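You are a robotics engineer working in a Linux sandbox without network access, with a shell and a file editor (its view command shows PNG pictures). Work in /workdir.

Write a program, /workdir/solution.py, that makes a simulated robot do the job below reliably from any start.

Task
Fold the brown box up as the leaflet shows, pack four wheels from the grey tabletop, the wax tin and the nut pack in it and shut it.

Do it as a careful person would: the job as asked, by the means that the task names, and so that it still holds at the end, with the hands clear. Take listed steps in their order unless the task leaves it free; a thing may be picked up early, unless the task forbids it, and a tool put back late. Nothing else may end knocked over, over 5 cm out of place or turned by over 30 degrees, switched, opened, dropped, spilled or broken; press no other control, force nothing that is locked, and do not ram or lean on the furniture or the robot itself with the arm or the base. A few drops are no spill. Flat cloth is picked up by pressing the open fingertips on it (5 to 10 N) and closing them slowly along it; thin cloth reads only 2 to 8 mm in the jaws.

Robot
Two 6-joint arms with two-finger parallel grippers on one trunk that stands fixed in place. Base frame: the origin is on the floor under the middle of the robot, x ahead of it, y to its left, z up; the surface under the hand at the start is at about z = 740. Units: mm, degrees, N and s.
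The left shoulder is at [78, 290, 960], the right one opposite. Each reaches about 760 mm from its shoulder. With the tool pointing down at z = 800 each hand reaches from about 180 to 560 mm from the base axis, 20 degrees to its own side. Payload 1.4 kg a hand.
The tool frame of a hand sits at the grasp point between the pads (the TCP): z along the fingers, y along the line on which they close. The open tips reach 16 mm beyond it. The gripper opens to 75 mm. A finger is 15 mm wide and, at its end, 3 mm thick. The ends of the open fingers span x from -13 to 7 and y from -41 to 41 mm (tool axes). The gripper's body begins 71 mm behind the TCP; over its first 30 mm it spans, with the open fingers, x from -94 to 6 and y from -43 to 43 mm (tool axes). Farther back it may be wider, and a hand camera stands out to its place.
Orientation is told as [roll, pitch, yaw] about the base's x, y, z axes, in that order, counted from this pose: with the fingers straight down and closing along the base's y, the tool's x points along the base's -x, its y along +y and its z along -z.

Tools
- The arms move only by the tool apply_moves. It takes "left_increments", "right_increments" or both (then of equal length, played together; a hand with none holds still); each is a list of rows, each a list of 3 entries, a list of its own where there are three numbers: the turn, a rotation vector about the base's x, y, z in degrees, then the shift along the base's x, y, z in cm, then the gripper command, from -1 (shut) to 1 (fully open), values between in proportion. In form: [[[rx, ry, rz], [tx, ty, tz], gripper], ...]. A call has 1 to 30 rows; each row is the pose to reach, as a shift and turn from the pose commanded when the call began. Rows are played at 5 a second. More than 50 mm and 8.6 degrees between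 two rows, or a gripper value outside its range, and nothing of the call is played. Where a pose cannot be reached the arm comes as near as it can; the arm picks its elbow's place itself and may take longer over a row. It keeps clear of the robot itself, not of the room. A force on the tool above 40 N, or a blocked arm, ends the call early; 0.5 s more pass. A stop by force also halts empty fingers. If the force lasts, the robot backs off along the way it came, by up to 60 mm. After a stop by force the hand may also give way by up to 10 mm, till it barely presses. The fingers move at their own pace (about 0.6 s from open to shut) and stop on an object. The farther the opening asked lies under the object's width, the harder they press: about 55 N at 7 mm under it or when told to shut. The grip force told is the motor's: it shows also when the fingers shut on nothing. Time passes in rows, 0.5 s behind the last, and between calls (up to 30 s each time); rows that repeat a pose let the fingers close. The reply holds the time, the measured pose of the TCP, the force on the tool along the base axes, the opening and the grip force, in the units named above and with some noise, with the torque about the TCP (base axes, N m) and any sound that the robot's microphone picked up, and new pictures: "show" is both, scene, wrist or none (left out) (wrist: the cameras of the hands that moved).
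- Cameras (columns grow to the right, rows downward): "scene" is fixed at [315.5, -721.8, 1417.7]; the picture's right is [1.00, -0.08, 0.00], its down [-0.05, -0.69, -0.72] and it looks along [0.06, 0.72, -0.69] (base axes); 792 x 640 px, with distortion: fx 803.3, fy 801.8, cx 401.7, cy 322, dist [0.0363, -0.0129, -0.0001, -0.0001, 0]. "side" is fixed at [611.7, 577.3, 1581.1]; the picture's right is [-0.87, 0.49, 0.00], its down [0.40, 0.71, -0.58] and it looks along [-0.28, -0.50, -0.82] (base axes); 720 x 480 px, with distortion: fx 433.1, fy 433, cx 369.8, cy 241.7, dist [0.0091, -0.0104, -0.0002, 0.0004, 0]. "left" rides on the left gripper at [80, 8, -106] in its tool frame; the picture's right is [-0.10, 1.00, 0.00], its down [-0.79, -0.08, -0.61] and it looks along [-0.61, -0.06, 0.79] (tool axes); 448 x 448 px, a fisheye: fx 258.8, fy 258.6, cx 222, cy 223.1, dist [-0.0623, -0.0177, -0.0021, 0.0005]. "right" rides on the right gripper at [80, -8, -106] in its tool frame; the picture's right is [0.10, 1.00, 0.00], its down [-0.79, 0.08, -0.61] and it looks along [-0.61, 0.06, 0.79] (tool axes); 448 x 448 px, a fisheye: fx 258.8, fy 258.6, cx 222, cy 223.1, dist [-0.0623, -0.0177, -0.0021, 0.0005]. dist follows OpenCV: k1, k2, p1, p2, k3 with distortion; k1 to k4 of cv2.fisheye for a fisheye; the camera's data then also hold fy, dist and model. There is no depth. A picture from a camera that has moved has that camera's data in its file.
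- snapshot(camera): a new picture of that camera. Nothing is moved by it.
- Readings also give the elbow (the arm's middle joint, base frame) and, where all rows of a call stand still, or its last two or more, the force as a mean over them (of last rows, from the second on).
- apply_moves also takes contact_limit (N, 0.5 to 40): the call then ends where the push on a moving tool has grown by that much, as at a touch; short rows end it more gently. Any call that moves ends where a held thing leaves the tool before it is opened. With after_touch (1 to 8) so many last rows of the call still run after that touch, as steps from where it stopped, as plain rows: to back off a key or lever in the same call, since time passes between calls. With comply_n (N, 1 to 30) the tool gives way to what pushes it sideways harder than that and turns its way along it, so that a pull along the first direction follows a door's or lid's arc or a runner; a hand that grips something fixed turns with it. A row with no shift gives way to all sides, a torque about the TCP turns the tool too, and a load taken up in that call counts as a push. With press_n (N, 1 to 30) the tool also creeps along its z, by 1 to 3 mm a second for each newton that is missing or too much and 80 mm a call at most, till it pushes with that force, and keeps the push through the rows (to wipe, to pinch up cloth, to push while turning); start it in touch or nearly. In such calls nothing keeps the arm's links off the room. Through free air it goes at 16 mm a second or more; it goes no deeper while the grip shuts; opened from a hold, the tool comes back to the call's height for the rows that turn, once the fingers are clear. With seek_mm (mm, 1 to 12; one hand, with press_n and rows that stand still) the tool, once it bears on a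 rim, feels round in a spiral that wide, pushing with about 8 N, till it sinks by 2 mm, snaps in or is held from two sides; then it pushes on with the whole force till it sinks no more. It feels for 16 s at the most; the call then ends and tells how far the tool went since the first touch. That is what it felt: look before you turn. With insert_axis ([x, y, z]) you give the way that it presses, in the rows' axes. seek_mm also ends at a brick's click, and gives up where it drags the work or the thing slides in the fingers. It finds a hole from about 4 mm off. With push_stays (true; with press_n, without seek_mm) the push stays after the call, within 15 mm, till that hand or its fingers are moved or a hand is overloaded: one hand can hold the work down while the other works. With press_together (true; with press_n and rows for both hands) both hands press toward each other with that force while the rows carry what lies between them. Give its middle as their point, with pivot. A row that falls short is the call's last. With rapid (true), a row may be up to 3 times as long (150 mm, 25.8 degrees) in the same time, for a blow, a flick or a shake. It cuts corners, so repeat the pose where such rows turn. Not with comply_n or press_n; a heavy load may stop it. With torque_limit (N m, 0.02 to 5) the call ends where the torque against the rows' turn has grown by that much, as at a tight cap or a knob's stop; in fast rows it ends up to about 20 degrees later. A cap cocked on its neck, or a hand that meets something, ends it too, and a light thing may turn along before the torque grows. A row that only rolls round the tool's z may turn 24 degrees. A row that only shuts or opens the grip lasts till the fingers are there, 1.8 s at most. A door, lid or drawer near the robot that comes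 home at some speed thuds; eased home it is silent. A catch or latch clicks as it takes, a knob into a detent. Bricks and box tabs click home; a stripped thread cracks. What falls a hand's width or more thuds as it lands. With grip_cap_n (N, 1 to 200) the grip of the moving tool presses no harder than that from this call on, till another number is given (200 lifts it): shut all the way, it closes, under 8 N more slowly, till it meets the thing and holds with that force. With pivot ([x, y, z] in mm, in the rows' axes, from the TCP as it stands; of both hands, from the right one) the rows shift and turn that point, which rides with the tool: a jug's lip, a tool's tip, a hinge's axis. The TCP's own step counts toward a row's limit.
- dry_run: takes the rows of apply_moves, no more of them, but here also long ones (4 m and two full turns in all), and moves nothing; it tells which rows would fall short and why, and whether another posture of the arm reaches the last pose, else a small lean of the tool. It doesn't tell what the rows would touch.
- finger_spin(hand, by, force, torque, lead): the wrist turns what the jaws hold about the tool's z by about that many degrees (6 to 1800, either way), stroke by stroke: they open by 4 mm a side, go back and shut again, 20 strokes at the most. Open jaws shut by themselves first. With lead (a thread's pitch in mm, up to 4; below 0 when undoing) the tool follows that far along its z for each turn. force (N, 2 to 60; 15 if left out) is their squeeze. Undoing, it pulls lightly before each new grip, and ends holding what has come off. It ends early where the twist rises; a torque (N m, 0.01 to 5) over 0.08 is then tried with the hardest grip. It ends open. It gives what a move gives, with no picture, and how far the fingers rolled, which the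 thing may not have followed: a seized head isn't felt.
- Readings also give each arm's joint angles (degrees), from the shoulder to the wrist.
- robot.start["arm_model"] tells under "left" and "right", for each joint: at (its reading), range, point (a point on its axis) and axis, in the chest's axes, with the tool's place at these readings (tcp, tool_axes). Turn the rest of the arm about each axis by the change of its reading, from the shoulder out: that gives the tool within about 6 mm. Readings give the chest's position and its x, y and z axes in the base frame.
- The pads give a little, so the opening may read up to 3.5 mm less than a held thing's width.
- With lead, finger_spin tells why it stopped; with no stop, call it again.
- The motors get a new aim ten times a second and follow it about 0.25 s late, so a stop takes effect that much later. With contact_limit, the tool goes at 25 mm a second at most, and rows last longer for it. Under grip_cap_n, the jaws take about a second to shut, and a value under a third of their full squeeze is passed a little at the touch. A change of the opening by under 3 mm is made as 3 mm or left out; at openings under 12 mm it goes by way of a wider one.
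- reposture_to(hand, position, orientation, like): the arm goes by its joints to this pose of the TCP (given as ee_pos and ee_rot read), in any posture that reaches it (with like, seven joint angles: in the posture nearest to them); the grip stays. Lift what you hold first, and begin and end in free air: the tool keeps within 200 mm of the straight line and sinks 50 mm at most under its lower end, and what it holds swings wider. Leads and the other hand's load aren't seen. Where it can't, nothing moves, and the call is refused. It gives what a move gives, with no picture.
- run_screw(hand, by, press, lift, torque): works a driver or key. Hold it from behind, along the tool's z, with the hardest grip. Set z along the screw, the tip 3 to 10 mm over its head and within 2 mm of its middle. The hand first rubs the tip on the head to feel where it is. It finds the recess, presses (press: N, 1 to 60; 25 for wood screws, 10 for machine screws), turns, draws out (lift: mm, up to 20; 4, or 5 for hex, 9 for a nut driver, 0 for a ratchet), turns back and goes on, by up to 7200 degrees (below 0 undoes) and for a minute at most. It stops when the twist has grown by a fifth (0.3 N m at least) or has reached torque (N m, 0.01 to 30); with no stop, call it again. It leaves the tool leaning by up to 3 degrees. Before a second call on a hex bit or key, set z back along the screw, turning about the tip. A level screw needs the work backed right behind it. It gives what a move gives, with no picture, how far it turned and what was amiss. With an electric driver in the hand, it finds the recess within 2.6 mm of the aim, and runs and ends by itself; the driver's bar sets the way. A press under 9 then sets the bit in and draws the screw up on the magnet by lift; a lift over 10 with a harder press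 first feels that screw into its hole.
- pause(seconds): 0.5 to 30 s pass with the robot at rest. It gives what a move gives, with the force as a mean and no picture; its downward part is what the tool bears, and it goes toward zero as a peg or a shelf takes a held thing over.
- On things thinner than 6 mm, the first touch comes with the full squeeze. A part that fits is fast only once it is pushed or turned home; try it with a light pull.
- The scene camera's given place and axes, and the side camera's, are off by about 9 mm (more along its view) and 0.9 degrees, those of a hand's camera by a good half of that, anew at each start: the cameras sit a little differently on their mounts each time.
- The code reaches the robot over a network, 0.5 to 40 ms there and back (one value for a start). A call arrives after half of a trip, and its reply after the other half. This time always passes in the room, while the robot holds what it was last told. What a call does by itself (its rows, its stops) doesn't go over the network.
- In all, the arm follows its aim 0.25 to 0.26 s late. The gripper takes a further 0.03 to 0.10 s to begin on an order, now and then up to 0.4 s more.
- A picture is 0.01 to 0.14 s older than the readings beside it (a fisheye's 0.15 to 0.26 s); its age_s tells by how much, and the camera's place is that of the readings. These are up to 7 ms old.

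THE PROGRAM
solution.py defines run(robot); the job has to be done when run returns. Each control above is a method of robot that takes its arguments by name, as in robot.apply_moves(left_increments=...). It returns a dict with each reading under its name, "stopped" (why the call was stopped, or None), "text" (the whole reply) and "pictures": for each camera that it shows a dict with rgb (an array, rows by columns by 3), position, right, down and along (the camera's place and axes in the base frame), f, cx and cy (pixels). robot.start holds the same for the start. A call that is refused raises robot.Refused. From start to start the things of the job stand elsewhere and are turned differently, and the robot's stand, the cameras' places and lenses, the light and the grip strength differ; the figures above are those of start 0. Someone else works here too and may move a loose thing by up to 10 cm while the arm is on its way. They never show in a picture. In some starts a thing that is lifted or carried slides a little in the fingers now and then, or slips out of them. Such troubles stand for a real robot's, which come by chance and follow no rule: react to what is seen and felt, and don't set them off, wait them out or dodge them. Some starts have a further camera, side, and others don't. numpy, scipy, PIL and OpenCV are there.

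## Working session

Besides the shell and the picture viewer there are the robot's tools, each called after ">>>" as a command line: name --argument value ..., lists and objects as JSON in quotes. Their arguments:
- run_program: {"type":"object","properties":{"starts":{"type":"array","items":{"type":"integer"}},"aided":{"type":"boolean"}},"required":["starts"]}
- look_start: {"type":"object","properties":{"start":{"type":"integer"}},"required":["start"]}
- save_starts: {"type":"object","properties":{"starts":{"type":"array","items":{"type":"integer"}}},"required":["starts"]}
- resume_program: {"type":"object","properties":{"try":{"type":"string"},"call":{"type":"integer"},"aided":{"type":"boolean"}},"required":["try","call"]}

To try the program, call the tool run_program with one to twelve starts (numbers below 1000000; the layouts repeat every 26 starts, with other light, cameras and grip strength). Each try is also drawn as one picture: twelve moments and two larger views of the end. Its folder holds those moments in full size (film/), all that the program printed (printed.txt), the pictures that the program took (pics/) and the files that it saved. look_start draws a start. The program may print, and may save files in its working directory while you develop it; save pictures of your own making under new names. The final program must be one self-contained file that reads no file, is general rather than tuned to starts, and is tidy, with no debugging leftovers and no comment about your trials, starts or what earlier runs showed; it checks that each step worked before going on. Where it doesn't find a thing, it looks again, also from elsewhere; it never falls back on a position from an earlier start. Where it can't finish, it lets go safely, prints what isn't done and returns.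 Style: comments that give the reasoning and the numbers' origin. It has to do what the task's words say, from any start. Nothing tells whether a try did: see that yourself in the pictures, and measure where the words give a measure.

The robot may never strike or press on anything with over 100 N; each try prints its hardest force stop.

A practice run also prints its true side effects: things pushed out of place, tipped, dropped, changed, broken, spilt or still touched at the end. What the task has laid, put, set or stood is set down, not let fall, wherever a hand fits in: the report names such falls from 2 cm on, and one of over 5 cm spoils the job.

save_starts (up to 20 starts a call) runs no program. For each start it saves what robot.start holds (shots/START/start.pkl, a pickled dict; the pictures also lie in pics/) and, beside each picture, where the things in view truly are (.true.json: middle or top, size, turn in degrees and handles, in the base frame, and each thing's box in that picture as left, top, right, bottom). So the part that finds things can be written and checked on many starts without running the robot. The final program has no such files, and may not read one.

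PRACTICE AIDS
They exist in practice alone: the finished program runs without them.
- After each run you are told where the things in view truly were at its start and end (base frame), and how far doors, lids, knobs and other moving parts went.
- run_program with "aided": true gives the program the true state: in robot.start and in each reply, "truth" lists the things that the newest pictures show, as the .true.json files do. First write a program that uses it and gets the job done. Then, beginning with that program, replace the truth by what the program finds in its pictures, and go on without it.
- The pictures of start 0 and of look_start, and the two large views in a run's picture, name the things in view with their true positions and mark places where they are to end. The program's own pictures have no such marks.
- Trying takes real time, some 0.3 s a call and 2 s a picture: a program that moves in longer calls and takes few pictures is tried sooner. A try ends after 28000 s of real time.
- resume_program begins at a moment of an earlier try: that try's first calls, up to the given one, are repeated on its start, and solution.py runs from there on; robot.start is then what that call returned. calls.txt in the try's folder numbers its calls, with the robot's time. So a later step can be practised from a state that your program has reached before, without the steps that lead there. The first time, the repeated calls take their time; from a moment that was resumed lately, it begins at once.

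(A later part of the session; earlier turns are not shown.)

```bash
cd /workdir; cat src/d_work.py; cat dev/dbg.py
```

```text
# ---------------------------------------------------------------- small moves and looks

TIP = A([0.0, 0.0, 15.7])           # the middle between the fingers' ends, in tool axes
TIP_EDGE = TIP + 6.7 * X            # their edge on the camera's side, which comes down first when the wrist leans that way
HOME = {"left": A([290.0, 220.0, 960.0]), "right": A([290.0, -380.0, 960.0])}       # out of the cameras' and each other's way
HAND_BALLS = len(hand_spheres(0)) + 2       # the first so many of the arm's balls are its hand and wrist
UPPER_ARM = slice(HAND_BALLS, HAND_BALLS + 8)


def gap_between(balls, others):
    return (cdist(balls[:, :3], others[:, :3]) - balls[:, 3:] - others[:, 3]).min()


def heading(hand, place):
    """The direction from the shoulder to that place."""
    x, y, _ = place - SHOULDER[hand]
    return np.degrees(np.arctan2(y, x))


def tool_axes(yaw=0.0, lean=(0, 0)):
    """Fingers down and turned by yaw, then the wrist leant by so many degrees toward +x and +y."""
    return turn([-lean[1], lean[0], 0]) @ turn(yaw * Z) @ DOWN


def leaning(yaw, lean):
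    """Fingers down, the wrist leant toward the camera's side, and all turned by yaw. The jaws stay level."""
    return turn(yaw * Z) @ turn(-lean * Y) @ DOWN


class Worker:
    """What folding and packing have in common: getting about, looking, and trying again."""

    def __init__(self, robot):
        self.belief = Belief()
        self.hands = Hands(robot, self.belief)
        self.fixed_cameras = [name for name in robot.start["pictures"] if name not in SIGN]
        self.last_out = "right"         # the hand that set out last; the other one may be holding the box for it

    def at(self, place, rot, opening, point=TIP, push=(0, 0, 0), panel="floor", angle=None, folds=()):
        """An aim given in the flat blank's coordinates, carried along by that panel (folded to that angle)."""
        angles = {**self.belief.angles(), **dict(folds), **({} if angle is None else {panel: angle})}
        axes, shift = panel_frames(angles, *self.belief.box())[panel]
        return Aim(axes @ A(place, float) + shift, axes @ rot, opening, point, axes @ A(push, float))

    def way(self, vector):
        """From the box's axes to the base's."""
        return self.belief.box()[0] @ A(vector, float)

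    def in_box(self, place):
        rot, origin = self.belief.box()
        return (place - origin) @ rot

    def angle(self, crease):
        return self.belief.angles()[crease]

    def opening(self, hand):
        return self.hands.reply[hand + "_opening"]

    def miss(self, hand):
        """From where the hand is to where it is meant to be."""
        aim = self.hands.aim(hand)
        return aim.place - self.hands.place(hand, aim.point)

    def tightness(self, hand, aim, obstacles=np.zeros((0, 3)), room=0):
        """How much clearance a pose lacks, 0 if none. By the readings, as the robot checks it: to the joints' ends, a stretched
        elbow, the base (kept clear below x = 163 and z = 850), the own upper arm and the other arm. By the true place:
        to the leaflet's corner and to the obstacles."""
        joints = inverse(hand, aim.tcp, aim.rot)
        if joints is None:
            return 999
        read = joints - self.belief.joint_error(hand)
        own, other = arm_spheres(hand, read, aim.opening), arm_spheres(OTHER[hand], self.hands.arms[OTHER[hand]].joints, 75)
        apart, folded = gap_between(own, other), gap_between(own[:HAND_BALLS], own[UPPER_ARM])
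        x, _, z, radius = own[:HAND_BALLS].T
        base = (np.maximum(x - 163, z - 850) - radius).min()
        x, y, z, _ = arm_spheres(hand, joints, aim.opening)[:HAND_BALLS].T
        leaflet = (np.maximum(np.interp(y, [30, 130, 400], [600, 550, 490]) + 0.3 * (z - TABLE) - x, 30 - y) - radius).min()
        gap = (cdist(obstacles, np.c_[x, y, z]) - radius).min(initial=room)
        lacks = [3 * (10 - joint_margin(read)), 52 - joints[2], 2 * (20 - base), 2 * (15 - folded), 3 * (45 - apart),
                 (10 - leaflet) / 4, 3 * (room - gap)]
        return np.maximum(lacks, 0).sum()

    def go(self, hand, *aims, **options):
        self.both({hand: list(aims)}, **options)

    def both(self, paths, yielding=False, **options):
        """Card that yields or snaps through is taken for a lost load or a blow, and stops the call.
        Where that is to be expected, go on from the nearest aim; only a third blow is a real obstacle."""
        first, blows = next(iter(paths)), 0
        for _ in range(8):
            if self.hands.move(paths, **options):
                return
            blows += "left the tool" not in self.hands.trouble
            if not (yielding and self.hands.reply["stopped"]) or blows == 3:
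                break
            done = np.argmin([np.linalg.norm(aim.tcp - self.hands.place(first)) for aim in paths[first]])
            paths = {hand: path[min(done, len(path) - 1):] for hand, path in paths.items()}
        raise Unfinished("a move was stopped: " + self.hands.trouble)

    def travel(self, hand, goal, *then, height=None, **options):
        """Through free air by the joints, which never leaves the arm's reach. The way arches over the whole box,
        or else up to the height given and as much more as keeps the hand off the card."""
        card, start = rim_points(self.belief.frames()), self.hands.aim(hand)
        height = card[:, 2].max() + 70 if height is None else TABLE + height

        def gap(aim):
            return (cdist(card, aim.balls[:, :3]) - aim.balls[:, 3]).min()

        first, last = self.hands.arms[hand].joints_for(start), self.hands.arms[hand].joints_for(goal)
        route, room = [], min(40, gap(start), gap(goal))
        for share in np.linspace(0, 1, 3 + int(np.abs(last - first).max() / 5))[1:-1]:
            tcp, rot = forward(hand, first + share * (last - first) + self.belief.joint_error(hand))[:2]
            aim = Aim(tcp, rot, start.opening + share * (goal.opening - start.opening))
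            lift = max(0, min(height, *(end.tcp[2] + 2 * np.linalg.norm((tcp - end.tcp)[:2]) for end in (start, goal))) - tcp[2])
            lift += next((more for more in range(0, 130, 10) if gap(aim.but((lift + more) * Z)) >= room - 3), 0)
            while lift > 0 and joint_margin(inverse(hand, tcp + lift * Z, rot)) < 3:
                lift = max(0, lift - 5)
            route.append(aim.but(lift * Z))
        if self.is_home(hand):
            self.last_out = hand
        self.go(hand, *route, goal, *then, speed=200, **options)

    def draw_back(self, hand, distance=50, opening=None):
        """Take the push off, so that the fingers don't shoot ahead, then open to that width and draw back along them."""
        aim = self.hands.aim(hand).but(push=0 * Z)
        if opening is not None:
            self.go(hand, aim, aim, aim.but(opening=opening), rest=2, yielding=True)
            aim = aim.but(opening=opening)
        self.go(hand, aim, aim.but(-distance * aim.rot[:, 2]), speed=120, yielding=True)

    def is_home(self, hand, within=30):
        return np.linalg.norm(self.hands.aim(hand).tcp - HOME[hand]) < within

    def go_home(self, hand):
        if not self.is_home(hand, 1):
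            self.travel(hand, Aim(HOME[hand], DOWN, 75), grip_cap_n=200)
        self.hands.restate(hand)

    def withdraw(self, hand, distance=50, opening=None):
        self.draw_back(hand, distance, opening)
        self.go_home(hand)

    def let_go(self):
        """After a mishap: open a little, draw back along the fingers and go home. The hand that holds the box goes
        last, since card that springs back against a finger would else hang on it."""
        for hand in (self.last_out, OTHER[self.last_out]):
            for _ in range(3):
                try:
                    if not self.is_home(hand):
                        self.draw_back(hand, 60, min(75, self.opening(hand) + 20))
                    self.go_home(hand)
                    break
                except Unfinished as trouble:
                    print(f"while the {hand} hand let go, {trouble}")

    def touch(self, hand, aim):
        """Come down on the aim's place and only then push: a blow at speed would stop the arm."""
        free = aim.but(push=0 * Z)
        self.travel(hand, free.but(70 * Z), free.but(12 * Z))
        self.go(hand, free.but(-4 * Z), speed=20)
        self.go(hand, aim.but(-Z))

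    # ----- looking

    def look_from(self, hand, aim, **options):
        self.travel(hand, aim, rest=2, show="wrist", **options)
        return self.hands.look([hand])[0]

    def look_at(self, hand, target, height=170):
        """Point the fingers at the target from the shoulder's side, as near as the box and the other arm allow.
        If the robot ends the move short of that, the view from where the hand got to will do."""
        yaw, card = heading(hand, target), rim_points(self.belief.frames())
        aims = [Aim(target, leaning(yaw + more, lean), 75, (height + rise) / cos(lean) * Z)
                for rise in (0, 60, 120) for more in (0, 35, -35) for lean in (22, 8, 35)]
        try:
            return self.look_from(hand, min(aims, key=lambda aim: self.tightness(hand, aim, card, 60)))
        except Unfinished:
            if self.hands.reply["stopped"]:
                raise
        self.go(hand, self.hands.aim(hand), rest=2, show="wrist")
        return self.hands.look([hand])[0]

    def observe(self, hands=(), creases=()):
        """Find the box anew with the fixed cameras and with these hands, which are free; if need be from higher up
        and farther afield. The hands look between the box's middle and the panels whose creases are to be measured.
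        Returns the views."""
        panels = [self.at([*PANELS[name].corners.mean(0), 0], DOWN, 0, panel=name).place for name in creases]
        middle = self.belief.box()[1]
        target = middle + 0.7 * (np.mean(panels, 0) - middle) if panels else middle
        for height, distance, angle in ((170, 130, 30), (260, 250, 90)):
            views = self.hands.look(self.fixed_cameras)
            for hand in hands:
                views.append(self.look_at(hand, target, height))
                self.go_home(hand)
            self.belief.box_may_have_moved(8, 3)
            if self.belief.track(views, creases, distance, angle):
                return views
        raise Unfinished("the box was not found again in the shape that it should have")

    def find_blank(self):
        """Look at the middle of the table with all cameras, from one pair of places after another."""
        for x, y, z in ((330, 150, 980), (400, 170, 1040), (260, 220, 1020)):
            self.both({hand: [Aim([x, s * y, z], tool_axes(-s * 20), 75)] for hand, s in SIGN.items()}, speed=150, rest=2, show="both")
            views = self.hands.look(SIGN)
            for view in views:
                self.belief.measure_fingertips(view)
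                self.go_home(view.name)
            views += self.hands.look(self.fixed_cameras)
            self.belief.assume_box(400, 0, 0, 30, 6)        # the search goes out from the middle of the table
            if self.belief.track(views, distance=300, angle=60):
                return
        raise Unfinished("the flat box was not found")

    def survey(self):
        """Find the flat blank, and measure each arm's errors on it in three postures that differ in all joints."""
        self.find_blank()
        for hand, s in SIGN.items():
            for place, yaw, lean in (((60, s * 20, 110), -s * 60, (0, 0)), ((50, s * 90, 90), s * 20, (0, s * 25)),
                                     ((110, s * 40, 130), 0, (-15, 0))):
                aim = self.at(place, tool_axes(yaw, lean), 75, (0, 0, 0))
                inward = -turn(heading(hand, aim.place) * Z) @ X
                aims = [aim.but(shift * inward) for shift in range(0, 300, 20)]
                view = self.look_from(hand, min(aims, key=lambda aim: self.tightness(hand, aim)))
                self.belief.measure_fingertips(view)
                self.belief.fit([view])
            self.go_home(hand)

    # ----- trying again

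    def recover(self, trouble):
        print("trying again, since", trouble)
        self.let_go()

    def attempt(self, step, done, creases=(), tries=4):
        """Do a step, which begins and ends with the hands clear, and look. Do it again while it isn't done."""
        for _ in range(tries):
            if done():
                return
            try:
                step()
            except Unfinished as trouble:
                self.recover(trouble)
            self.observe(SIGN, creases)
        if not done():
            raise Unfinished(f"it did not work in {tries} tries")

# ======== dev helpers
import pickle, time, sys, traceback
np.set_printoptions(precision=1, suppress=True, linewidth=200)
SHORT={'right side':'sR','left side':'sL','right front ear':'feR','left front ear':'feL','right back ear':'beR','left back ear':'beL','front wall':'F','wall top':'T','inner wall':'I','back wall':'B','lid':'L','right lid wing':'wR','left lid wing':'wL','lid flap':'fl'}
def finger_edges(opening):
    behind = np.arange(0, 66, 1.5); thick = np.interp(behind, [0, 25, 65], [3, 6.5, 23])
    return np.vstack([np.c_[x + 0 * behind, s * (opening / 2 + y * thick), TIP[2] - behind] for x in (6.7, -13 - behind) for y in (0, 1) for s in (1, -1)])
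def truth(reply):
    out={}
    for t in reply.get('truth',[]):
        if t['name']=='brown box': out['box']=(*t['centre'],(t['yaw']+270)%360-180,t['tilt'])
        elif 'now' in t: out[t['name'][10:]]=t['now']
    T={t['name'][10:]:t for t in reply.get('truth',[])}
    if 'box' in out and not out['box'][4] and 'back wall' not in out:
        Q=turn(out['box'][3]*Z); o=A(out['box'][:3]); loc=lambda p:(A(p)-o)@Q-[81.5,0,.5]
        if 'lid' in T: p=loc(T['lid']['pivot']); out['back wall']=np.degrees(np.arctan2(p[2],p[0]))
    return out
def tstr(reply):
    return ' '.join('%s=%s'%(SHORT.get(k,k), ('%.0f'%v) if k!='box' else ','.join('%.0f'%a for a in v)) for k,v in truth(reply).items() if k=='box' or abs(v)>=1.5 and not(k in QUIET and abs(v-90)<8))
def odd(r):
    return [l[:200] for l in r['text'].split('\n') if l.strip() and not l.startswith(('time','stops so far','left_','right_','left joints','right joints','chest','truth')) and 'png' not in l and 'icture' not in l]
_print=print
def print(*a,loud=False,**k):
    line=' '.join(map(str,a))
    if FAKE or loud or line.startswith(('SAVED','FAILED','ALL DONE','trying','while')): _print(line[:230])
    if not FAKE: open('trace.txt','a').write(line+'\n')
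fmt=lambda v:','.join('%.0f'%x for x in v)
SHARE=[0]; _fit=Belief.fit
def _spyfit(s,v): SHARE[0]=_fit(s,v); return SHARE[0]
Belief.fit=_spyfit
FAULT=None; FAKE=False; QUIET=(); STATE=None; STATES={}; TRACE={}; STOP=None
SKIP=('go','roll','pinch','travel','draw_back','braced','follow','both','touch','withdraw','go_home','look_from','<lambda>','<listcomp>')
class Spy:
    "passes calls on; keeps the newest truth and counts the calls"
    def __init__(s,robot): s.r=robot; s.start=robot.start; s.Refused=robot.Refused; s.t={}; s.things=[]; s.when=None
    def __getattr__(s,name):
        def call(**kw):
            r=getattr(s.r,name)(**kw)
            if r.get('pictures') and r.get('truth'):
                s.t.update(truth(r)); s.things=[t for t in r['truth'] if t['name'] in KINDS]
            return r
        return call
class Dev(Job):
    trace=0
    def __init__(s,robot,state=None):
        robot=robot if FAKE else Spy(robot)
        Job.__init__(s,robot); s.r=robot; s.b=s.belief; s.h=s.hands; s.n=0
        if state:
            s.b.__dict__.update(state['b']); s.__dict__.update(state.get('j',{})); s.h.stopped=set(state.get('stopped',())); s.h.clicks=state.get('clicks',0)
            for h in SIGN:
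                a=s.h.arms[h]; a.command,a.joints,a.lead,d=state[h]; a.aim=Aim(**d)
    def state(s):
        return {'b':s.b.__dict__,'stopped':s.h.stopped,'clicks':s.h.clicks,'j':{k:v for k,v in s.__dict__.items() if k not in('r','b','h','belief','hands','trace','n','tried_grips','carried')},**{h:(a.command,a.joints,a.lead,a.aim.__dict__) for h,a in s.h.arms.items()}}
    def save(s,name):
        if FAKE: return
        s.h.reply=s.r.pause(seconds=0.5); pickle.dump(s.state(),open(name+'.pkl','wb')); open('saved.txt','a').write('SAVED %s t %s\n'%(name,s.h.reply['time']))
    def rep(s,h,tag=''):
        Q,o=s.b.box(); a=s.h.aim(h); r=s.h.reply
        print(tag,h[0],fmt((a.place-o)@Q),'d',fmt((s.h.place(h,a.point)-a.place)@Q),'F',fmt(A(r[h+'_ft_force'])@Q),'w%.0f'%r[h+'_opening'],tstr(r) if r['pictures'] else '', *odd(r))
    def log(s):
        s.n+=1; pickle.dump((s.b.__dict__,s.h.reply),open('log%02d.pkl'%s.n,'wb'))
    def both(s,paths,**kw):
        f=sys._getframe(1)
        while f.f_code.co_name in SKIP: f=f.f_back
        trace=TRACE.get(f.f_code.co_name,s.trace)
        if trace>1 and kw.get('show','none')=='none': kw['show']='scene' if trace==2 else 'both'
        if FAULT and not FAKE and not s.__dict__.get('faulted') and FAULT(s,f,paths): s.faulted=1; raise Unfinished('PROVOKED')
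        err=None
        try: Job.both(s,paths,**kw)
        except Unfinished as e: err=e
        if FAKE:
            s.r.report(s,paths,f)
            if err: raise err
            return
        if trace>1: s.log()
        if trace or err or odd(s.h.reply):
            for h in list(paths)[:1 if trace else 2]: s.rep(h,'  %d %s:%d'%(s.n,f.f_code.co_name[:10],f.f_lineno))
        if err: raise err
    def go_home(s,hand):
        stopped=hand in s.h.stopped
        if stopped and not FAKE:
            s.h.stopped.remove(hand); Job.go_home(s,hand); s.h.stopped.add(hand); m=s.miss(hand)
            if np.linalg.norm(m)>3: print('  resync',hand,m)
        Job.go_home(s,hand)
    def observe(s,*a,**k):
        x=s.b.x.copy(); before=s.b.angles()
        if not FAKE: s.r.t={}; s.h.reply={**s.h.reply,'pictures':{}}
        track=s.b.track
        def spy(views,*aa,**kk):
            if not FAKE:
                s.n+=1; pickle.dump((dict(x=s.b.x,cov=s.b.cov),[{k:v for k,v in w.__dict__.items() if k in('name','picture','joints','opening','mount')} for w in views],s.b.table_colours,s.r.t),open('obs%02d.pkl'%s.n,'wb'))
                return track(views,*aa,**kk)
            return 1
        s.b.track=spy
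        err=None
        try: views=Job.observe(s,*a,**k)
        except Unfinished as e: err=e
        finally: del s.b.track
        if FAKE: return views
        t=s.r.t; an=s.b.angles()
        print(' ',s.n,'OBS',fmt(x[POSE]),'->',fmt(s.b.x[POSE]),'err',s.b.x[POSE]-A(t['box'])[[0,1,3]] if 'box' in t else None,'%.0f%%'%(100*SHARE[0]),
              ' '.join('%s=%.0f/%s'%(SHORT[k],an[k],'%.0f'%t[k] if k in t else '?') for k in an if (k in t and abs(t[k]-an[k])>4) or abs(before[k]-an[k])>4 or k in (a[1] if len(a)>1 else ())))
        if err: raise err
        return views
    def contents(s):
        c=Job.contents(s); print('  inside',[(t.name[:3],fmt(s.in_box(t.place)[:2]),int(t.doubt)) for t in c]); return c
    def pick(s,thing,things,*a):
        if not FAKE: print('  pick',thing.name,fmt(thing.place[:2]),fmt(s.plan_grip(thing,things,*a)))
        return Job.pick(s,thing,things,*a)
    def set_down(s,hand,aim):
        Job.set_down(s,hand,aim); short=0
        if not FAKE: s.h.reply=s.r.apply_moves(**{hand+'_increments':[[[0,0,0],[0,0,0],s.h.aim(hand).opening/37.5-1]]},show='wrist')
        if not FAKE and s.r.things:
            t=min(s.r.things,key=lambda t:np.linalg.norm(A(t['centre'][:2])-aim.place[:2]))
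            print('  set',t['name'],fmt(aim.place[:2]),'err',fmt(A(t['centre'][:2])-aim.place[:2]),'z',t['centre'][2],'tilt',t['tilt'],'short %.1f'%short,'slid',fmt(aim.point-gripping(Z,0,20,0).point))
        return short
def run(robot):
    STATE=pickle.loads(STATES[min(STATES,key=lambda t:abs(t-robot.start['time']))]) if STATES and robot.start['time']>0 else None
    d=Dev(robot,STATE); first=STATE['j']['stage']-('laid' not in STATE['j']) if STATE else 0; t0=time.time()
    for i,(name,step) in enumerate(d.plan()):
        if i<first: continue
        if STOP is not None and i>=STOP: break
        d.stage=i
        if i>first: d.save('s%d'%i)
        print('== %d %s (real %.0f)'%(i,name,time.time()-t0))
        try: step()
        except Unfinished as e:
            print('FAILED',name,e); d.let_go(); return
        except Exception:
            print(traceback.format_exc()[-220:],loud=True); print(traceback.format_exc()); print('FAILED',name); return
        if i==0 and not FAKE: print('  box',d.b.x[POSE],'true',d.r.t.get('box'),'errors',d.b.joint_error('left'),d.b.joint_error('right'))
    d.stage=i+(STOP is None); d.save('s%d'%d.stage); print('ALL DONE',d.h.reply['time'])
```

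```bash
cd /workdir; ls runs/079_start5021; tail -150 runs/079_start5021/calls.txt | cut -c1-170 | head -60; ls runs/079_start5021/pics | tail -40 | tr '\n' ' '; cat dev/mont.py
```

```text
calls.txt
film
film.png
pics
printed.txt
solution.py
554 1237.9 s apply_moves
555 1239.2 s apply_moves
556 1243.2 s apply_moves
557 1244.7 s apply_moves
558 1246.8 s apply_moves
559 1248.4 s apply_moves
560 1249.7 s apply_moves
561 1253.1 s apply_moves
562 1253.1 s snapshot
563 1253.2 s snapshot
564 1256.0 s apply_moves
565 1258.5 s apply_moves
566 1262.2 s apply_moves
567 1265.6 s apply_moves
568 1271.2 s apply_moves
569 1272.5 s apply_moves
570 1276.5 s apply_moves
571 1277.2 s apply_moves
572 1281.1 s apply_moves
573 1283.1 s apply_moves
574 1284.4 s apply_moves
575 1287.4 s apply_moves
576 1287.4 s snapshot
577 1287.5 s snapshot
578 1290.1 s apply_moves
579 1292.5 s apply_moves
580 1296.2 s apply_moves
581 1299.5 s apply_moves
582 1304.1 s apply_moves
583 1305.5 s apply_moves
584 1306.8 s apply_moves
585 1311.0 s apply_moves
586 1314.1 s apply_moves
587 1315.1 s apply_moves
588 1316.0 s apply_moves
589 1317.0 s apply_moves
590 1317.8 s apply_moves
591 1318.5 s apply_moves
592 1319.3 s apply_moves
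593 1321.4 s apply_moves
594 1322.4 s apply_moves
595 1323.1 s apply_moves
596 1323.8 s apply_moves
597 1324.6 s apply_moves
598 1325.3 s apply_moves
599 1327.1 s apply_moves
600 1328.4 s apply_moves
601 1329.6 s apply_moves
602 1332.5 s apply_moves
603 1338.5 s apply_moves
604 1340.2 s apply_moves
605 1343.0 s apply_moves
606 1343.0 s snapshot
607 1343.1 s snapshot
608 1346.9 s apply_moves
609 1350.2 s apply_moves
610 1353.6 s apply_moves
611 1356.6 s apply_moves
612 1363.1 s apply_moves
613 1364.5 s apply_moves
623_scene.json 623_scene.png 624_side.json 624_side.png 625_left.json 625_left.png 627_right.json 627_right.png 653_scene.json 653_scene.png 654_side.json 654_side.png 655_left.json 655_left.png 657_right.json 657_right.png 683_scene.json 683_scene.png 684_side.json 684_side.png 685_left.json 685_left.png 687_right.json 687_right.png 713_scene.json 713_scene.png 714_side.json 714_side.png 715_left.json 715_left.png 717_right.json 717_right.png 745_scene.json 745_scene.png 746_side.json 746_side.png 747_left.json 747_left.png 749_right.json 749_right.png import sys,glob,os
from PIL import Image, ImageDraw
# mont.py run cols scale item[:crop] ...
run=sorted(glob.glob('runs/%s*'%sys.argv[1]))[-1]; cols=int(sys.argv[2]); w=int(sys.argv[3])
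ims=[]
crop=None
for it in sys.argv[4:]:
    if it.startswith('c='):
        crop=tuple(map(int,it[2:].split(','))) if len(it)>2 else None; continue
    fs=sorted(glob.glob(run+'/pics/'+it+'.png') or glob.glob(run+'/'+it+'.png'))
    for f in fs:
        im=Image.open(f).convert('RGB')
        if crop: im=im.crop(crop)
        im=im.resize((w,int(im.height*w/im.width)),Image.LANCZOS)
        ImageDraw.Draw(im).text((3,3),os.path.basename(f)[:-4],fill=(255,255,0)); ims.append(im)
h=max(i.height for i in ims); rows=(len(ims)+cols-1)//cols
W=Image.new('RGB',(cols*w,rows*h))
for i,im in enumerate(ims): W.paste(im,(i%cols*w,i//cols*h))
W.save('dev/v.png'); print(W.size)
```

```bash
cd /workdir; python3 dev/mont.py 079_start5021 5 380 624_side 654_side 684_side 714_side 746_side 625_left 655_left 685_left 715_left 747_left 627_right 657_right 687_right 717_right 749_right
```

```text
(1900, 1140)
```

View /workdir/dev/v.png

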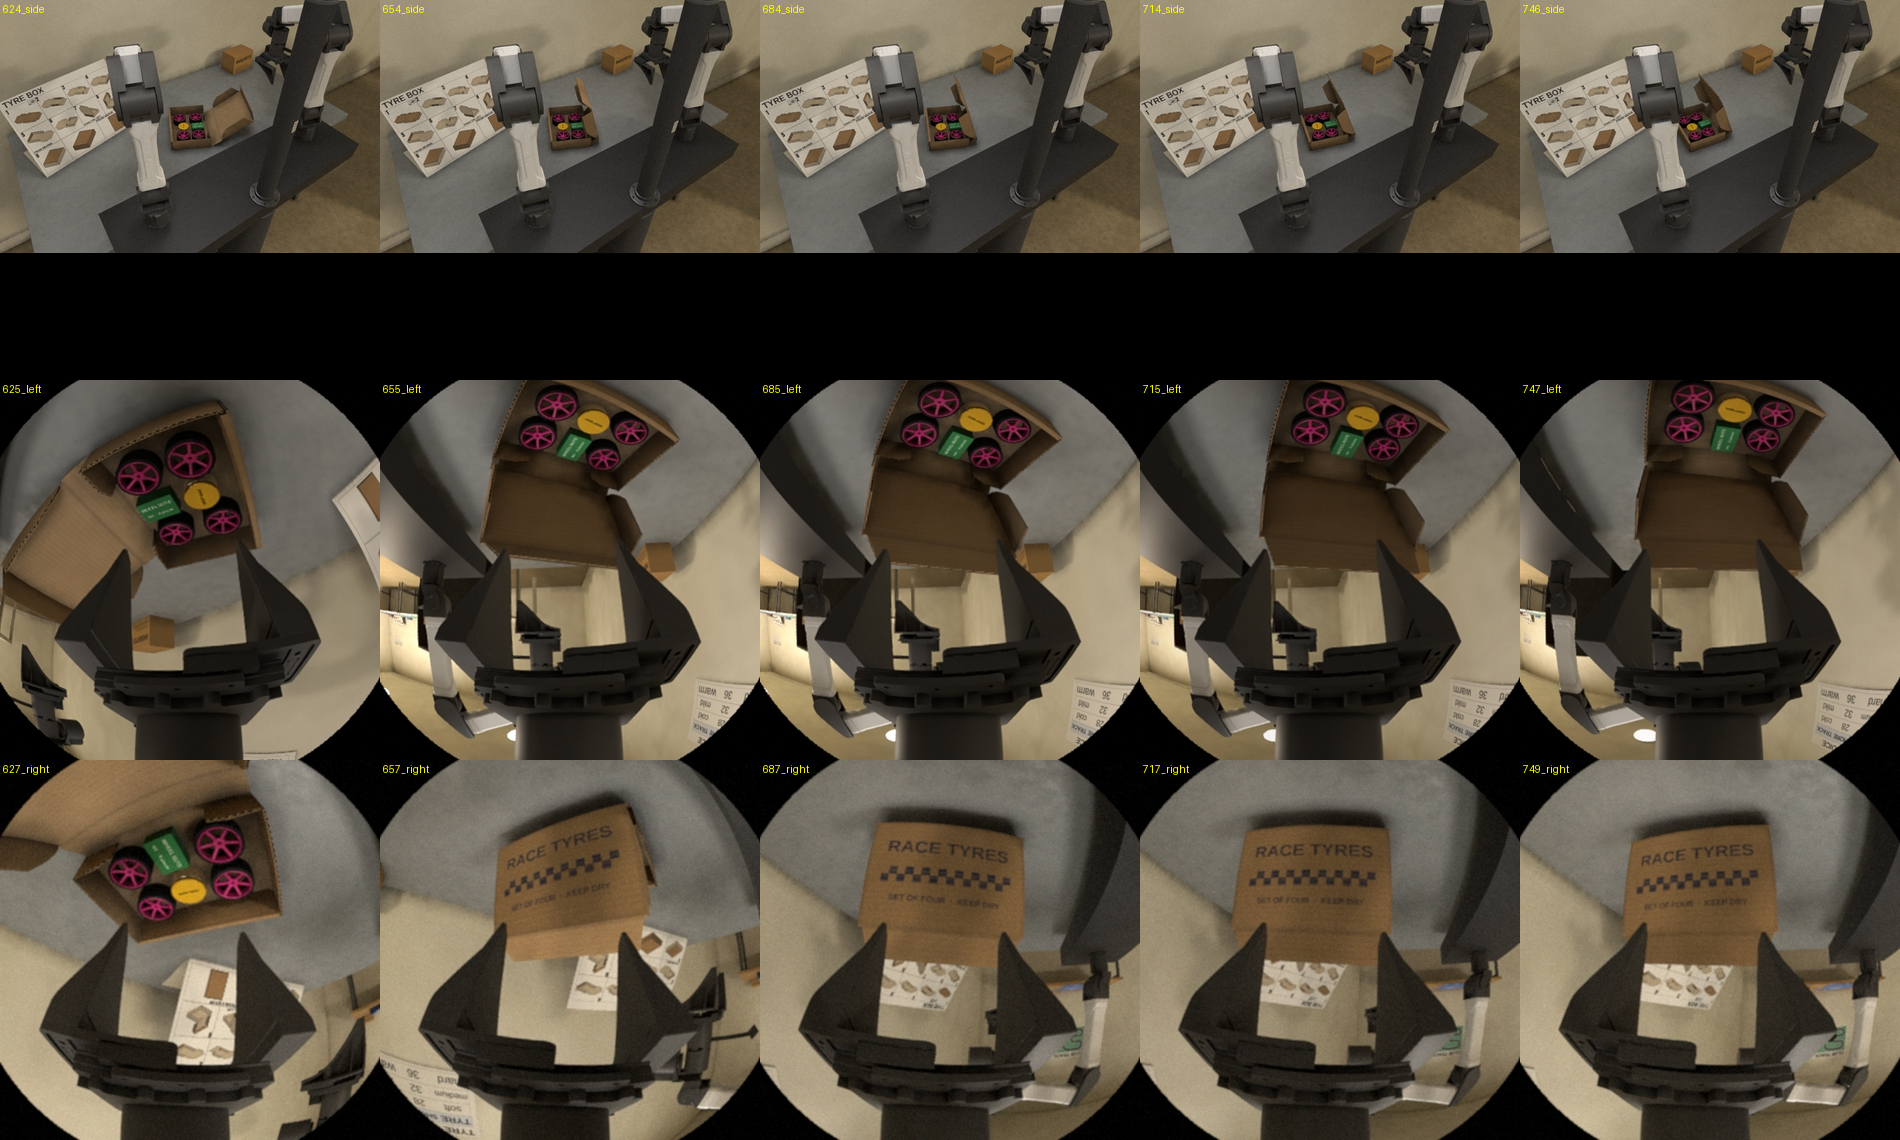

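```bash
cd /workdir; python3 dev/mont.py 079_start5021 3 620 c=260,130,520,320 624_side 654_side 746_side c= 623_scene 653_scene 745_scene; cp dev/v.png dev/v1.png; ls runs/079_start5031/pics/*.png | xargs -n1 basename | tr '\n' ' '; grep -n -v apply_moves runs/079_start5031/calls.txt | tr '\n' ';' | cut -c1-3000
```

```text
(1860, 1002)
000_left.png 000_right.png 000_scene.png 000_side.png 001_left.png 001_right.png 001_scene.png 004_scene.png 005_side.png 006_left.png 007_left.png 009_left.png 012_right.png 013_right.png 015_right.png 018_left.png 019_left.png 025_left.png 026_left.png 039_left.png 041_left.png 055_left.png 056_left.png 069_left.png 072_right.png 073_right.png 086_right.png 087_right.png 088_right.png 101_right.png 126_scene.png 127_side.png 128_right.png 137_scene.png 138_side.png 139_left.png 148_scene.png 149_side.png 150_left.png 152_right.png 177_scene.png 178_side.png 179_left.png 181_right.png 196_scene.png 197_side.png 198_left.png 200_right.png 214_scene.png 215_side.png 216_left.png 218_right.png 227_scene.png 228_side.png 229_left.png 237_scene.png 238_side.png 239_left.png 276_scene.png 277_side.png 278_right.png 302_scene.png 303_side.png 304_left.png 306_right.png 314_scene.png 315_side.png 316_left.png 352_scene.png 353_side.png 354_left.png 356_right.png 364_scene.png 365_side.png 366_left.png 398_scene.png 399_side.png 400_left.png 402_right.png 410_scene.png 411_side.png 412_left.png 414_scene.png 415_side.png 416_left.png 453_scene.png 454_side.png 455_right.png 479_scene.png 480_side.png 481_left.png 483_right.png 491_scene.png 492_side.png 493_left.png 522_scene.png 523_side.png 524_left.png 526_right.png 534_scene.png 535_side.png 536_left.png 538_scene.png 539_side.png 540_left.png 573_scene.png 574_side.png 575_left.png 577_right.png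 585_scene.png 586_side.png 587_left.png 589_scene.png 590_side.png 591_left.png 625_scene.png 626_side.png 627_right.png 652_scene.png 653_side.png 654_left.png 656_right.png 4:4 8.0 s snapshot;5:5 8.0 s snapshot;98:98 221.1 s snapshot;99:99 221.2 s snapshot;108:108 242.3 s snapshot;109:109 242.4 s snapshot;118:118 268.2 s snapshot;119:119 268.3 s snapshot;144:144 332.5 s snapshot;145:145 332.5 s snapshot;161:161 374.8 s snapshot;162:162 374.9 s snapshot;178:178 416.9 s snapshot;179:179 417.0 s snapshot;190:190 444.3 s snapshot;191:191 444.3 s snapshot;200:200 465.1 s snapshot;201:201 465.2 s snapshot;202:202 465.2 s snapshot;237:237 508.1 s reposture_to;238:238 508.2 s snapshot;239:239 508.2 s snapshot;260:260 552.4 s reposture_to;263:263 559.8 s snapshot;264:264 559.8 s snapshot;275:275 587.5 s snapshot;276:276 587.5 s snapshot;312:312 643.1 s snapshot;313:313 643.1 s snapshot;324:324 671.6 s snapshot;325:325 671.7 s snapshot;352:352 716.9 s reposture_to;356:356 725.0 s reposture_to;357:357 725.1 s snapshot;358:358 725.1 s snapshot;369:369 754.0 s snapshot;370:370 754.1 s snapshot;373:373 761.1 s snapshot;374:374 761.2 s snapshot;410:410 814.0 s reposture_to;411:411 814.0 s snapshot;412:412 814.1 s snapshot;433:433 857.6 s reposture_to;436:436 864.9 s snapshot;437:437 865.0 s snapshot;448:448 892.9 s snapshot;449:449 892.9 s snapshot;478:478 943.7 s snapshot;479:479 943.8 s snapshot;490:490 972.3 s snapshot;491:491 972.4 s snapshot;494:494 979.3 s snapshot;495:495 979.3 s snapshot;523:523 1026.6 s reposture_to;527:527 1034.8 s reposture_to;528:528 1034.8 s snapshot;529:529 1034.9 s snapshot;540:540 1062.2 s snapshot;541:541 1062.3 s snapshot;544:544 1069.2 s snapshot;545:545 1069.3 s snapshot;579:579 1122.0 s reposture_to;580:580 1122.1 s snapshot;581:581 1122.2 s snapshot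;603:603 1166.8 s reposture_to;606:606 1173.7 s reposture_to;607:607 1173.7 s snapshot;608:608 1173.8 s snapshot;
```

View /workdir/dev/v1.png

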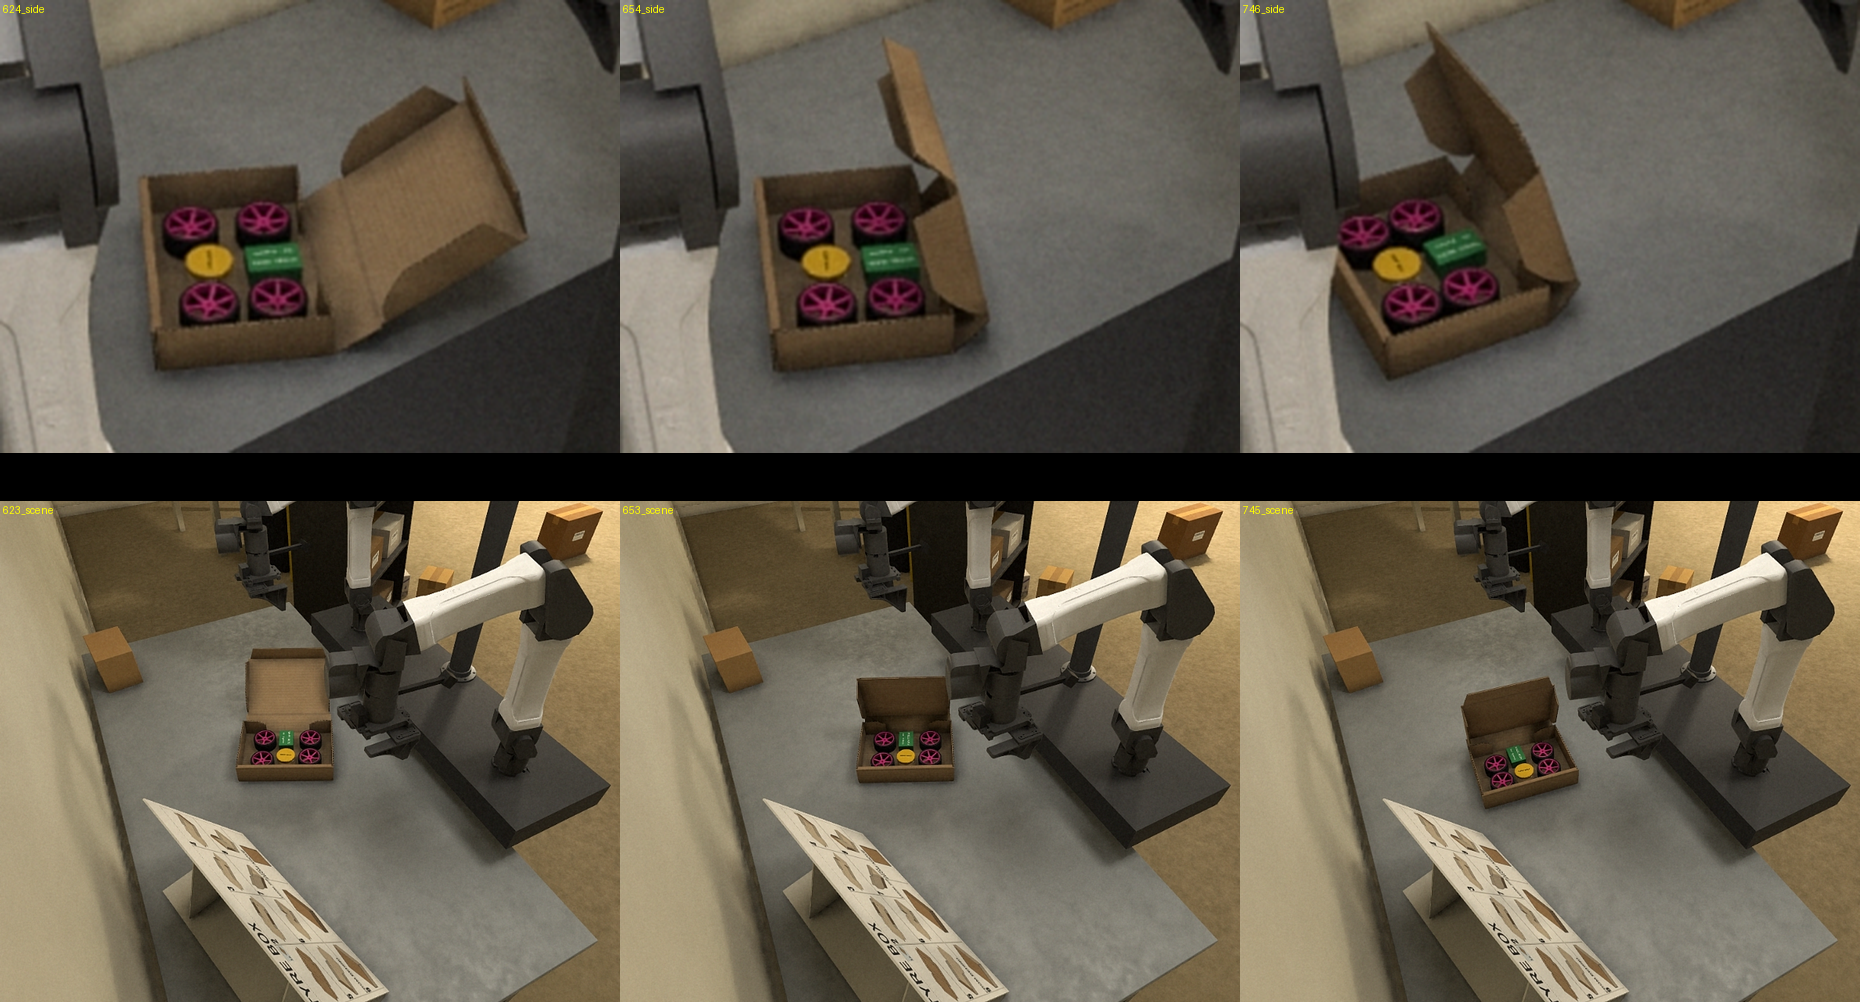

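```bash
cd /workdir; cat dev/off.py; sed -n 1,140p src/b_see.py
```

```text
# offline views from a final run's pictures
import sys,types,pickle,glob,json,os
from PIL import Image
sol=types.ModuleType('s'); exec(compile(''.join(open(f).read() for f in sorted(glob.glob('src/*.py'))),'solution.py','exec'),sol.__dict__)
globals().update({k:v for k,v in sol.__dict__.items() if not k.startswith('__')})
ST=pickle.load(open('shots/0/start.pkl','rb'))
MOUNT={h:View(h,ST).mount for h in SIGN}
def reply_of(f):
    name=f[:-4].split('_')[-1]; pic=json.load(open(f[:-4]+'.json')); pic['rgb']=A(Image.open(f).convert('RGB'))
    r={'pictures':{name:pic}}
    for h in SIGN:
        tcp,rot=HOME[h],DOWN
        if h==name:
            eye,axes=given_pose(pic); rot=axes@MOUNT[h][1].T; tcp=eye-rot@MOUNT[h][0]
        q=inverse(h,tcp,rot)
        r.update({h+'_ee_pos':tcp,h+'_ee_rot':Rotation.from_matrix(rot@DOWN.T).as_euler('xyz',degrees=True),h+'_opening':75,h+'_joint angles':np.insert(q,2,0)})
    return name,r
def view_of(b,f):
    name,r=reply_of(f); b.arm_has_moved(name,read_joints(r,name)); return b.view(name,r)
def pics(run,cam): return sorted(glob.glob(run+'/pics/*_%s.png'%cam),key=lambda p:int(os.path.basename(p).split('_')[0]))
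def surveyed(run):
    b=Belief(); L,R=pics(run,'left'),pics(run,'right')
    v=[view_of(b,L[1]),view_of(b,R[1])]
    for w in v: b.measure_fingertips(w)
    b.assume_box(400,0,0,30,6); b.track(v,distance=300,angle=60)
    for f in L[2:5]+R[2:5]:
        w=view_of(b,f); b.measure_fingertips(w); b.fit([w])
    return b
def packed_shape(b):
    for n,a,s in (('left side',90,1),('right side',90,1),('left front ear',90,1),('right front ear',90,1),('front wall',90,1),('wall top',82,2),('inner wall',98,2),('left back ear',88,5),('right back ear',88,5),('back wall',35,8),('lid',0,6),('lid flap',70,8),('left lid wing',88,5),('right lid wing',88,5)): b.assume_crease(n,a,s)
    b.assume_box(*PACKING_PLACE,15,4)
def inbox(b,p): Q,o=b.box(); return (p-o)@Q


# ---------------------------------------------------------------- pictures

FINGERTIP = A([6.7, 1.4, 15.7])     # a finger's corner on the camera's side, in tool axes; y from its pad
CARD_WARMTH = 0.46                  # log(red / blue) of the card, more than the grey table's in every light


def project(picture, points):
    """Pixels of points given in the camera's axes."""
    k, (x, y, z) = picture["dist"], np.moveaxis(points, -1, 0)
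    if picture["model"] == "fisheye":
        r = np.hypot(x, y) + 1e-9
        angle = np.arctan2(r, z)
        t = np.minimum(angle ** 2, 2.0)
        scale = angle * (1 + t * (k[0] + t * (k[1] + t * (k[2] + t * k[3])))) / r
    else:
        z = np.maximum(z, 1)
        t = np.minimum((x ** 2 + y ** 2) / z ** 2, 2.0)
        scale = (1 + t * (k[0] + t * (k[1] + t * k[4]))) / z
    return np.stack([picture["f"] * x * scale + picture["cx"], picture["fy"] * y * scale + picture["cy"]], -1)


def given_pose(picture):
    u, _, v = np.linalg.svd(A([picture["right"], picture["down"], picture["along"]], float).T)
    return A(picture["position"], float), u @ v


def sample(image, pixels):
    return map_coordinates(image, [pixels[..., 1], pixels[..., 0]], order=1, mode="nearest")


def hand_spheres(opening):
    """The hand as balls (x, y, z, radius in tool axes): fingers, body, camera boom, wrist."""
    balls = []
    for s in (1, -1):
        for z, back, thick in ((11, -9, 3.5), (2, -13, 4), (-8, -24, 5), (-20, -36, 7.5), (-34, -54, 10), (-52, -72, 13)):
            for x in np.linspace(7 - thick, back, 2 + int(-back / thick / 1.5)):
                balls.append([x, s * (opening / 2 + thick - 2), z, thick + 1])
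    balls += [[x, y, -80, 20] for x in (-12, -44, -76) for y in (-32, 0, 32)]
    balls += [[-44, 0, z, 38] for z in (-110, -140, -170)]
    balls += [[x, 0, -118, 10] for x in (5, 25, 45, 65)] + [[88, 0, -114, 20]]
    return A(balls, float)


def arm_spheres(hand, q, opening):
    """The hand, the wrist motors and the two long links as balls in the base frame."""
    tcp, rot, points, axes = forward(hand, q)
    balls = hand_spheres(opening)
    balls[:, :3] = balls[:, :3] @ rot.T + tcp
    links = [[*(points[5] + axes[4] * SIGN[hand] * reach), 38] for reach in (30, 60)]
    for a, b, radius in ((1, 2, 50), (2, 3, 50), (3, 5, 45)):
        links += [[*p, radius] for p in np.linspace(points[a], points[b], 3 if a == 3 else 8)]
    return np.vstack([balls, links])


def behind_balls(eye, points, balls, margin):
    """Which points the balls hide from the eye."""
    rays, offsets = unit(points - eye), balls[:, :3] - eye
    along = rays @ offsets.T
    near = rows_dot(offsets, offsets) - along ** 2 < (balls[:, 3] + margin) ** 2
    return (near & (along > 0) & (along < np.linalg.norm(points - eye, axis=1)[:, None])).any(1)


class View:
    """One picture, with the readings taken beside it and its colours balanced on the grey table."""

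    def __init__(self, name, reply):
        self.name, self.picture = name, reply["pictures"][name]
        self.joints = {hand: read_joints(reply, hand) for hand in SIGN}
        self.opening = {hand: reply[hand + "_opening"] for hand in SIGN}
        self.eye, self.axes = given_pose(self.picture)
        self.rgb = cv2.GaussianBlur(self.picture["rgb"].astype(np.float32), (0, 0), 0.7)
        if name in SIGN:
            tcp, rot = read_pose(reply, name)
            exact = inverse(name, tcp, rot)         # finer than the joint readings' tenth of a degree
            if exact is not None and np.abs(exact - self.joints[name]).max() < 1:
                self.joints[name] = exact
            self.mount = (self.eye - tcp) @ rot, rot.T @ self.axes

    def pixels(self, points):
        return project(self.picture, (points - self.eye) @ self.axes)

    def inside(self, points):
        """Which points fall well inside the picture (a fisheye's image circle ends at about 235 px)."""
        pixels, (height, width) = self.pixels(points), self.rgb.shape[:2]
        ok = (pixels > 4).all(-1) & (pixels < [width - 5, height - 5]).all(-1) & ((points - self.eye) @ self.axes[:, 2] > 5)
        if self.name in SIGN:
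            ok &= np.linalg.norm(pixels - [self.picture["cx"], self.picture["cy"]], axis=-1) < 228
        return ok

    def colours(self, points):
        pixels = self.pixels(points)
        return np.stack([sample(self.rgb[..., i], pixels) for i in range(3)], -1)

    def table_colour(self):
        """The commonest nearly grey colour in front of the robot, or None if the table hardly shows."""
        grid = np.stack(np.meshgrid(np.arange(200, 640, 8), np.arange(-440, 300, 8), [TABLE]), -1).reshape(-1, 3)
        colours = self.colours(grid[self.inside(grid)]) + 1
        warmth, green = np.log(colours[:, 0] / colours[:, 2]), np.log(colours[:, 1] / colours[:, 2])
        grey = (warmth > -0.25) & (warmth < 0.33) & (np.abs(green - warmth / 2) < 0.12) & (colours.mean(1) > 75)
        return np.median(colours[grey], 0) if grey.sum() > 150 else None

    def balance(self, table):
        """Take out the camera's brightness and colour cast."""
        self.rgb = self.rgb / table.astype(np.float32)      # the lit table is now (1, 1, 1)
        self.light = self.rgb.mean(2)
        self.warmth = np.log((self.rgb[..., 0] + 0.03) / (self.rgb[..., 2] + 0.03))
        self.brown = self.rgb[..., 0] - self.rgb[..., 2]
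        self.log_rgb = np.log(self.rgb + 0.05)


def table_grid(step):
    """Places on the table, as far as things may lie on it."""
    return np.stack(np.meshgrid(np.arange(150, 820, step), np.arange(-580, 560, step), [TABLE], indexing="ij"), -1)[:, :, 0]


MAP_STEP = 4.0
TABLE_MAP = table_grid(MAP_STEP)


def silhouette(angles, rot, origin, eye):
    """The part of the table's map that the box covers as seen from the eye."""
    image = np.zeros(TABLE_MAP.shape[:2], np.float32)
    for name, (axes, shift) in panel_frames(angles, rot, origin).items():
        rays = np.insert(PANELS[name].corners, 2, CARD / 2, axis=1) @ axes.T + shift - eye
        ground = eye + rays * (eye[2] - TABLE) / np.maximum(-rays[:, 2:], 20)
        cv2.fillConvexPoly(image, np.round((ground - TABLE_MAP[0, 0])[:, 1::-1] / MAP_STEP * 16).astype(np.int32), 1.0, shift=4)
    return image


# ---------------------------------------------------------------- what is believed about the box and the robot

def state_layout():
    """Where each unknown sits in the state, and its standard deviation at the start. Those of the cameras and the
    arms follow the robot's description; a camera's or the box's six are shifts along, then turns about three axes."""
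    spreads = {"box": [200, 200, 1.0, 0.1, 0.1, 40], "creases": [0.2] * len(CREASES),
               "scene": [6, 6, 9, 0.7, 0.7, 0.7], "side": [6, 6, 9, 0.7, 0.7, 0.7]}
    for hand in SIGN:
        spreads[hand + " offset"] = [0.8, 1.0, 1.0, 2.5, 2.5, 3.5]          # constant errors of the joint readings
```

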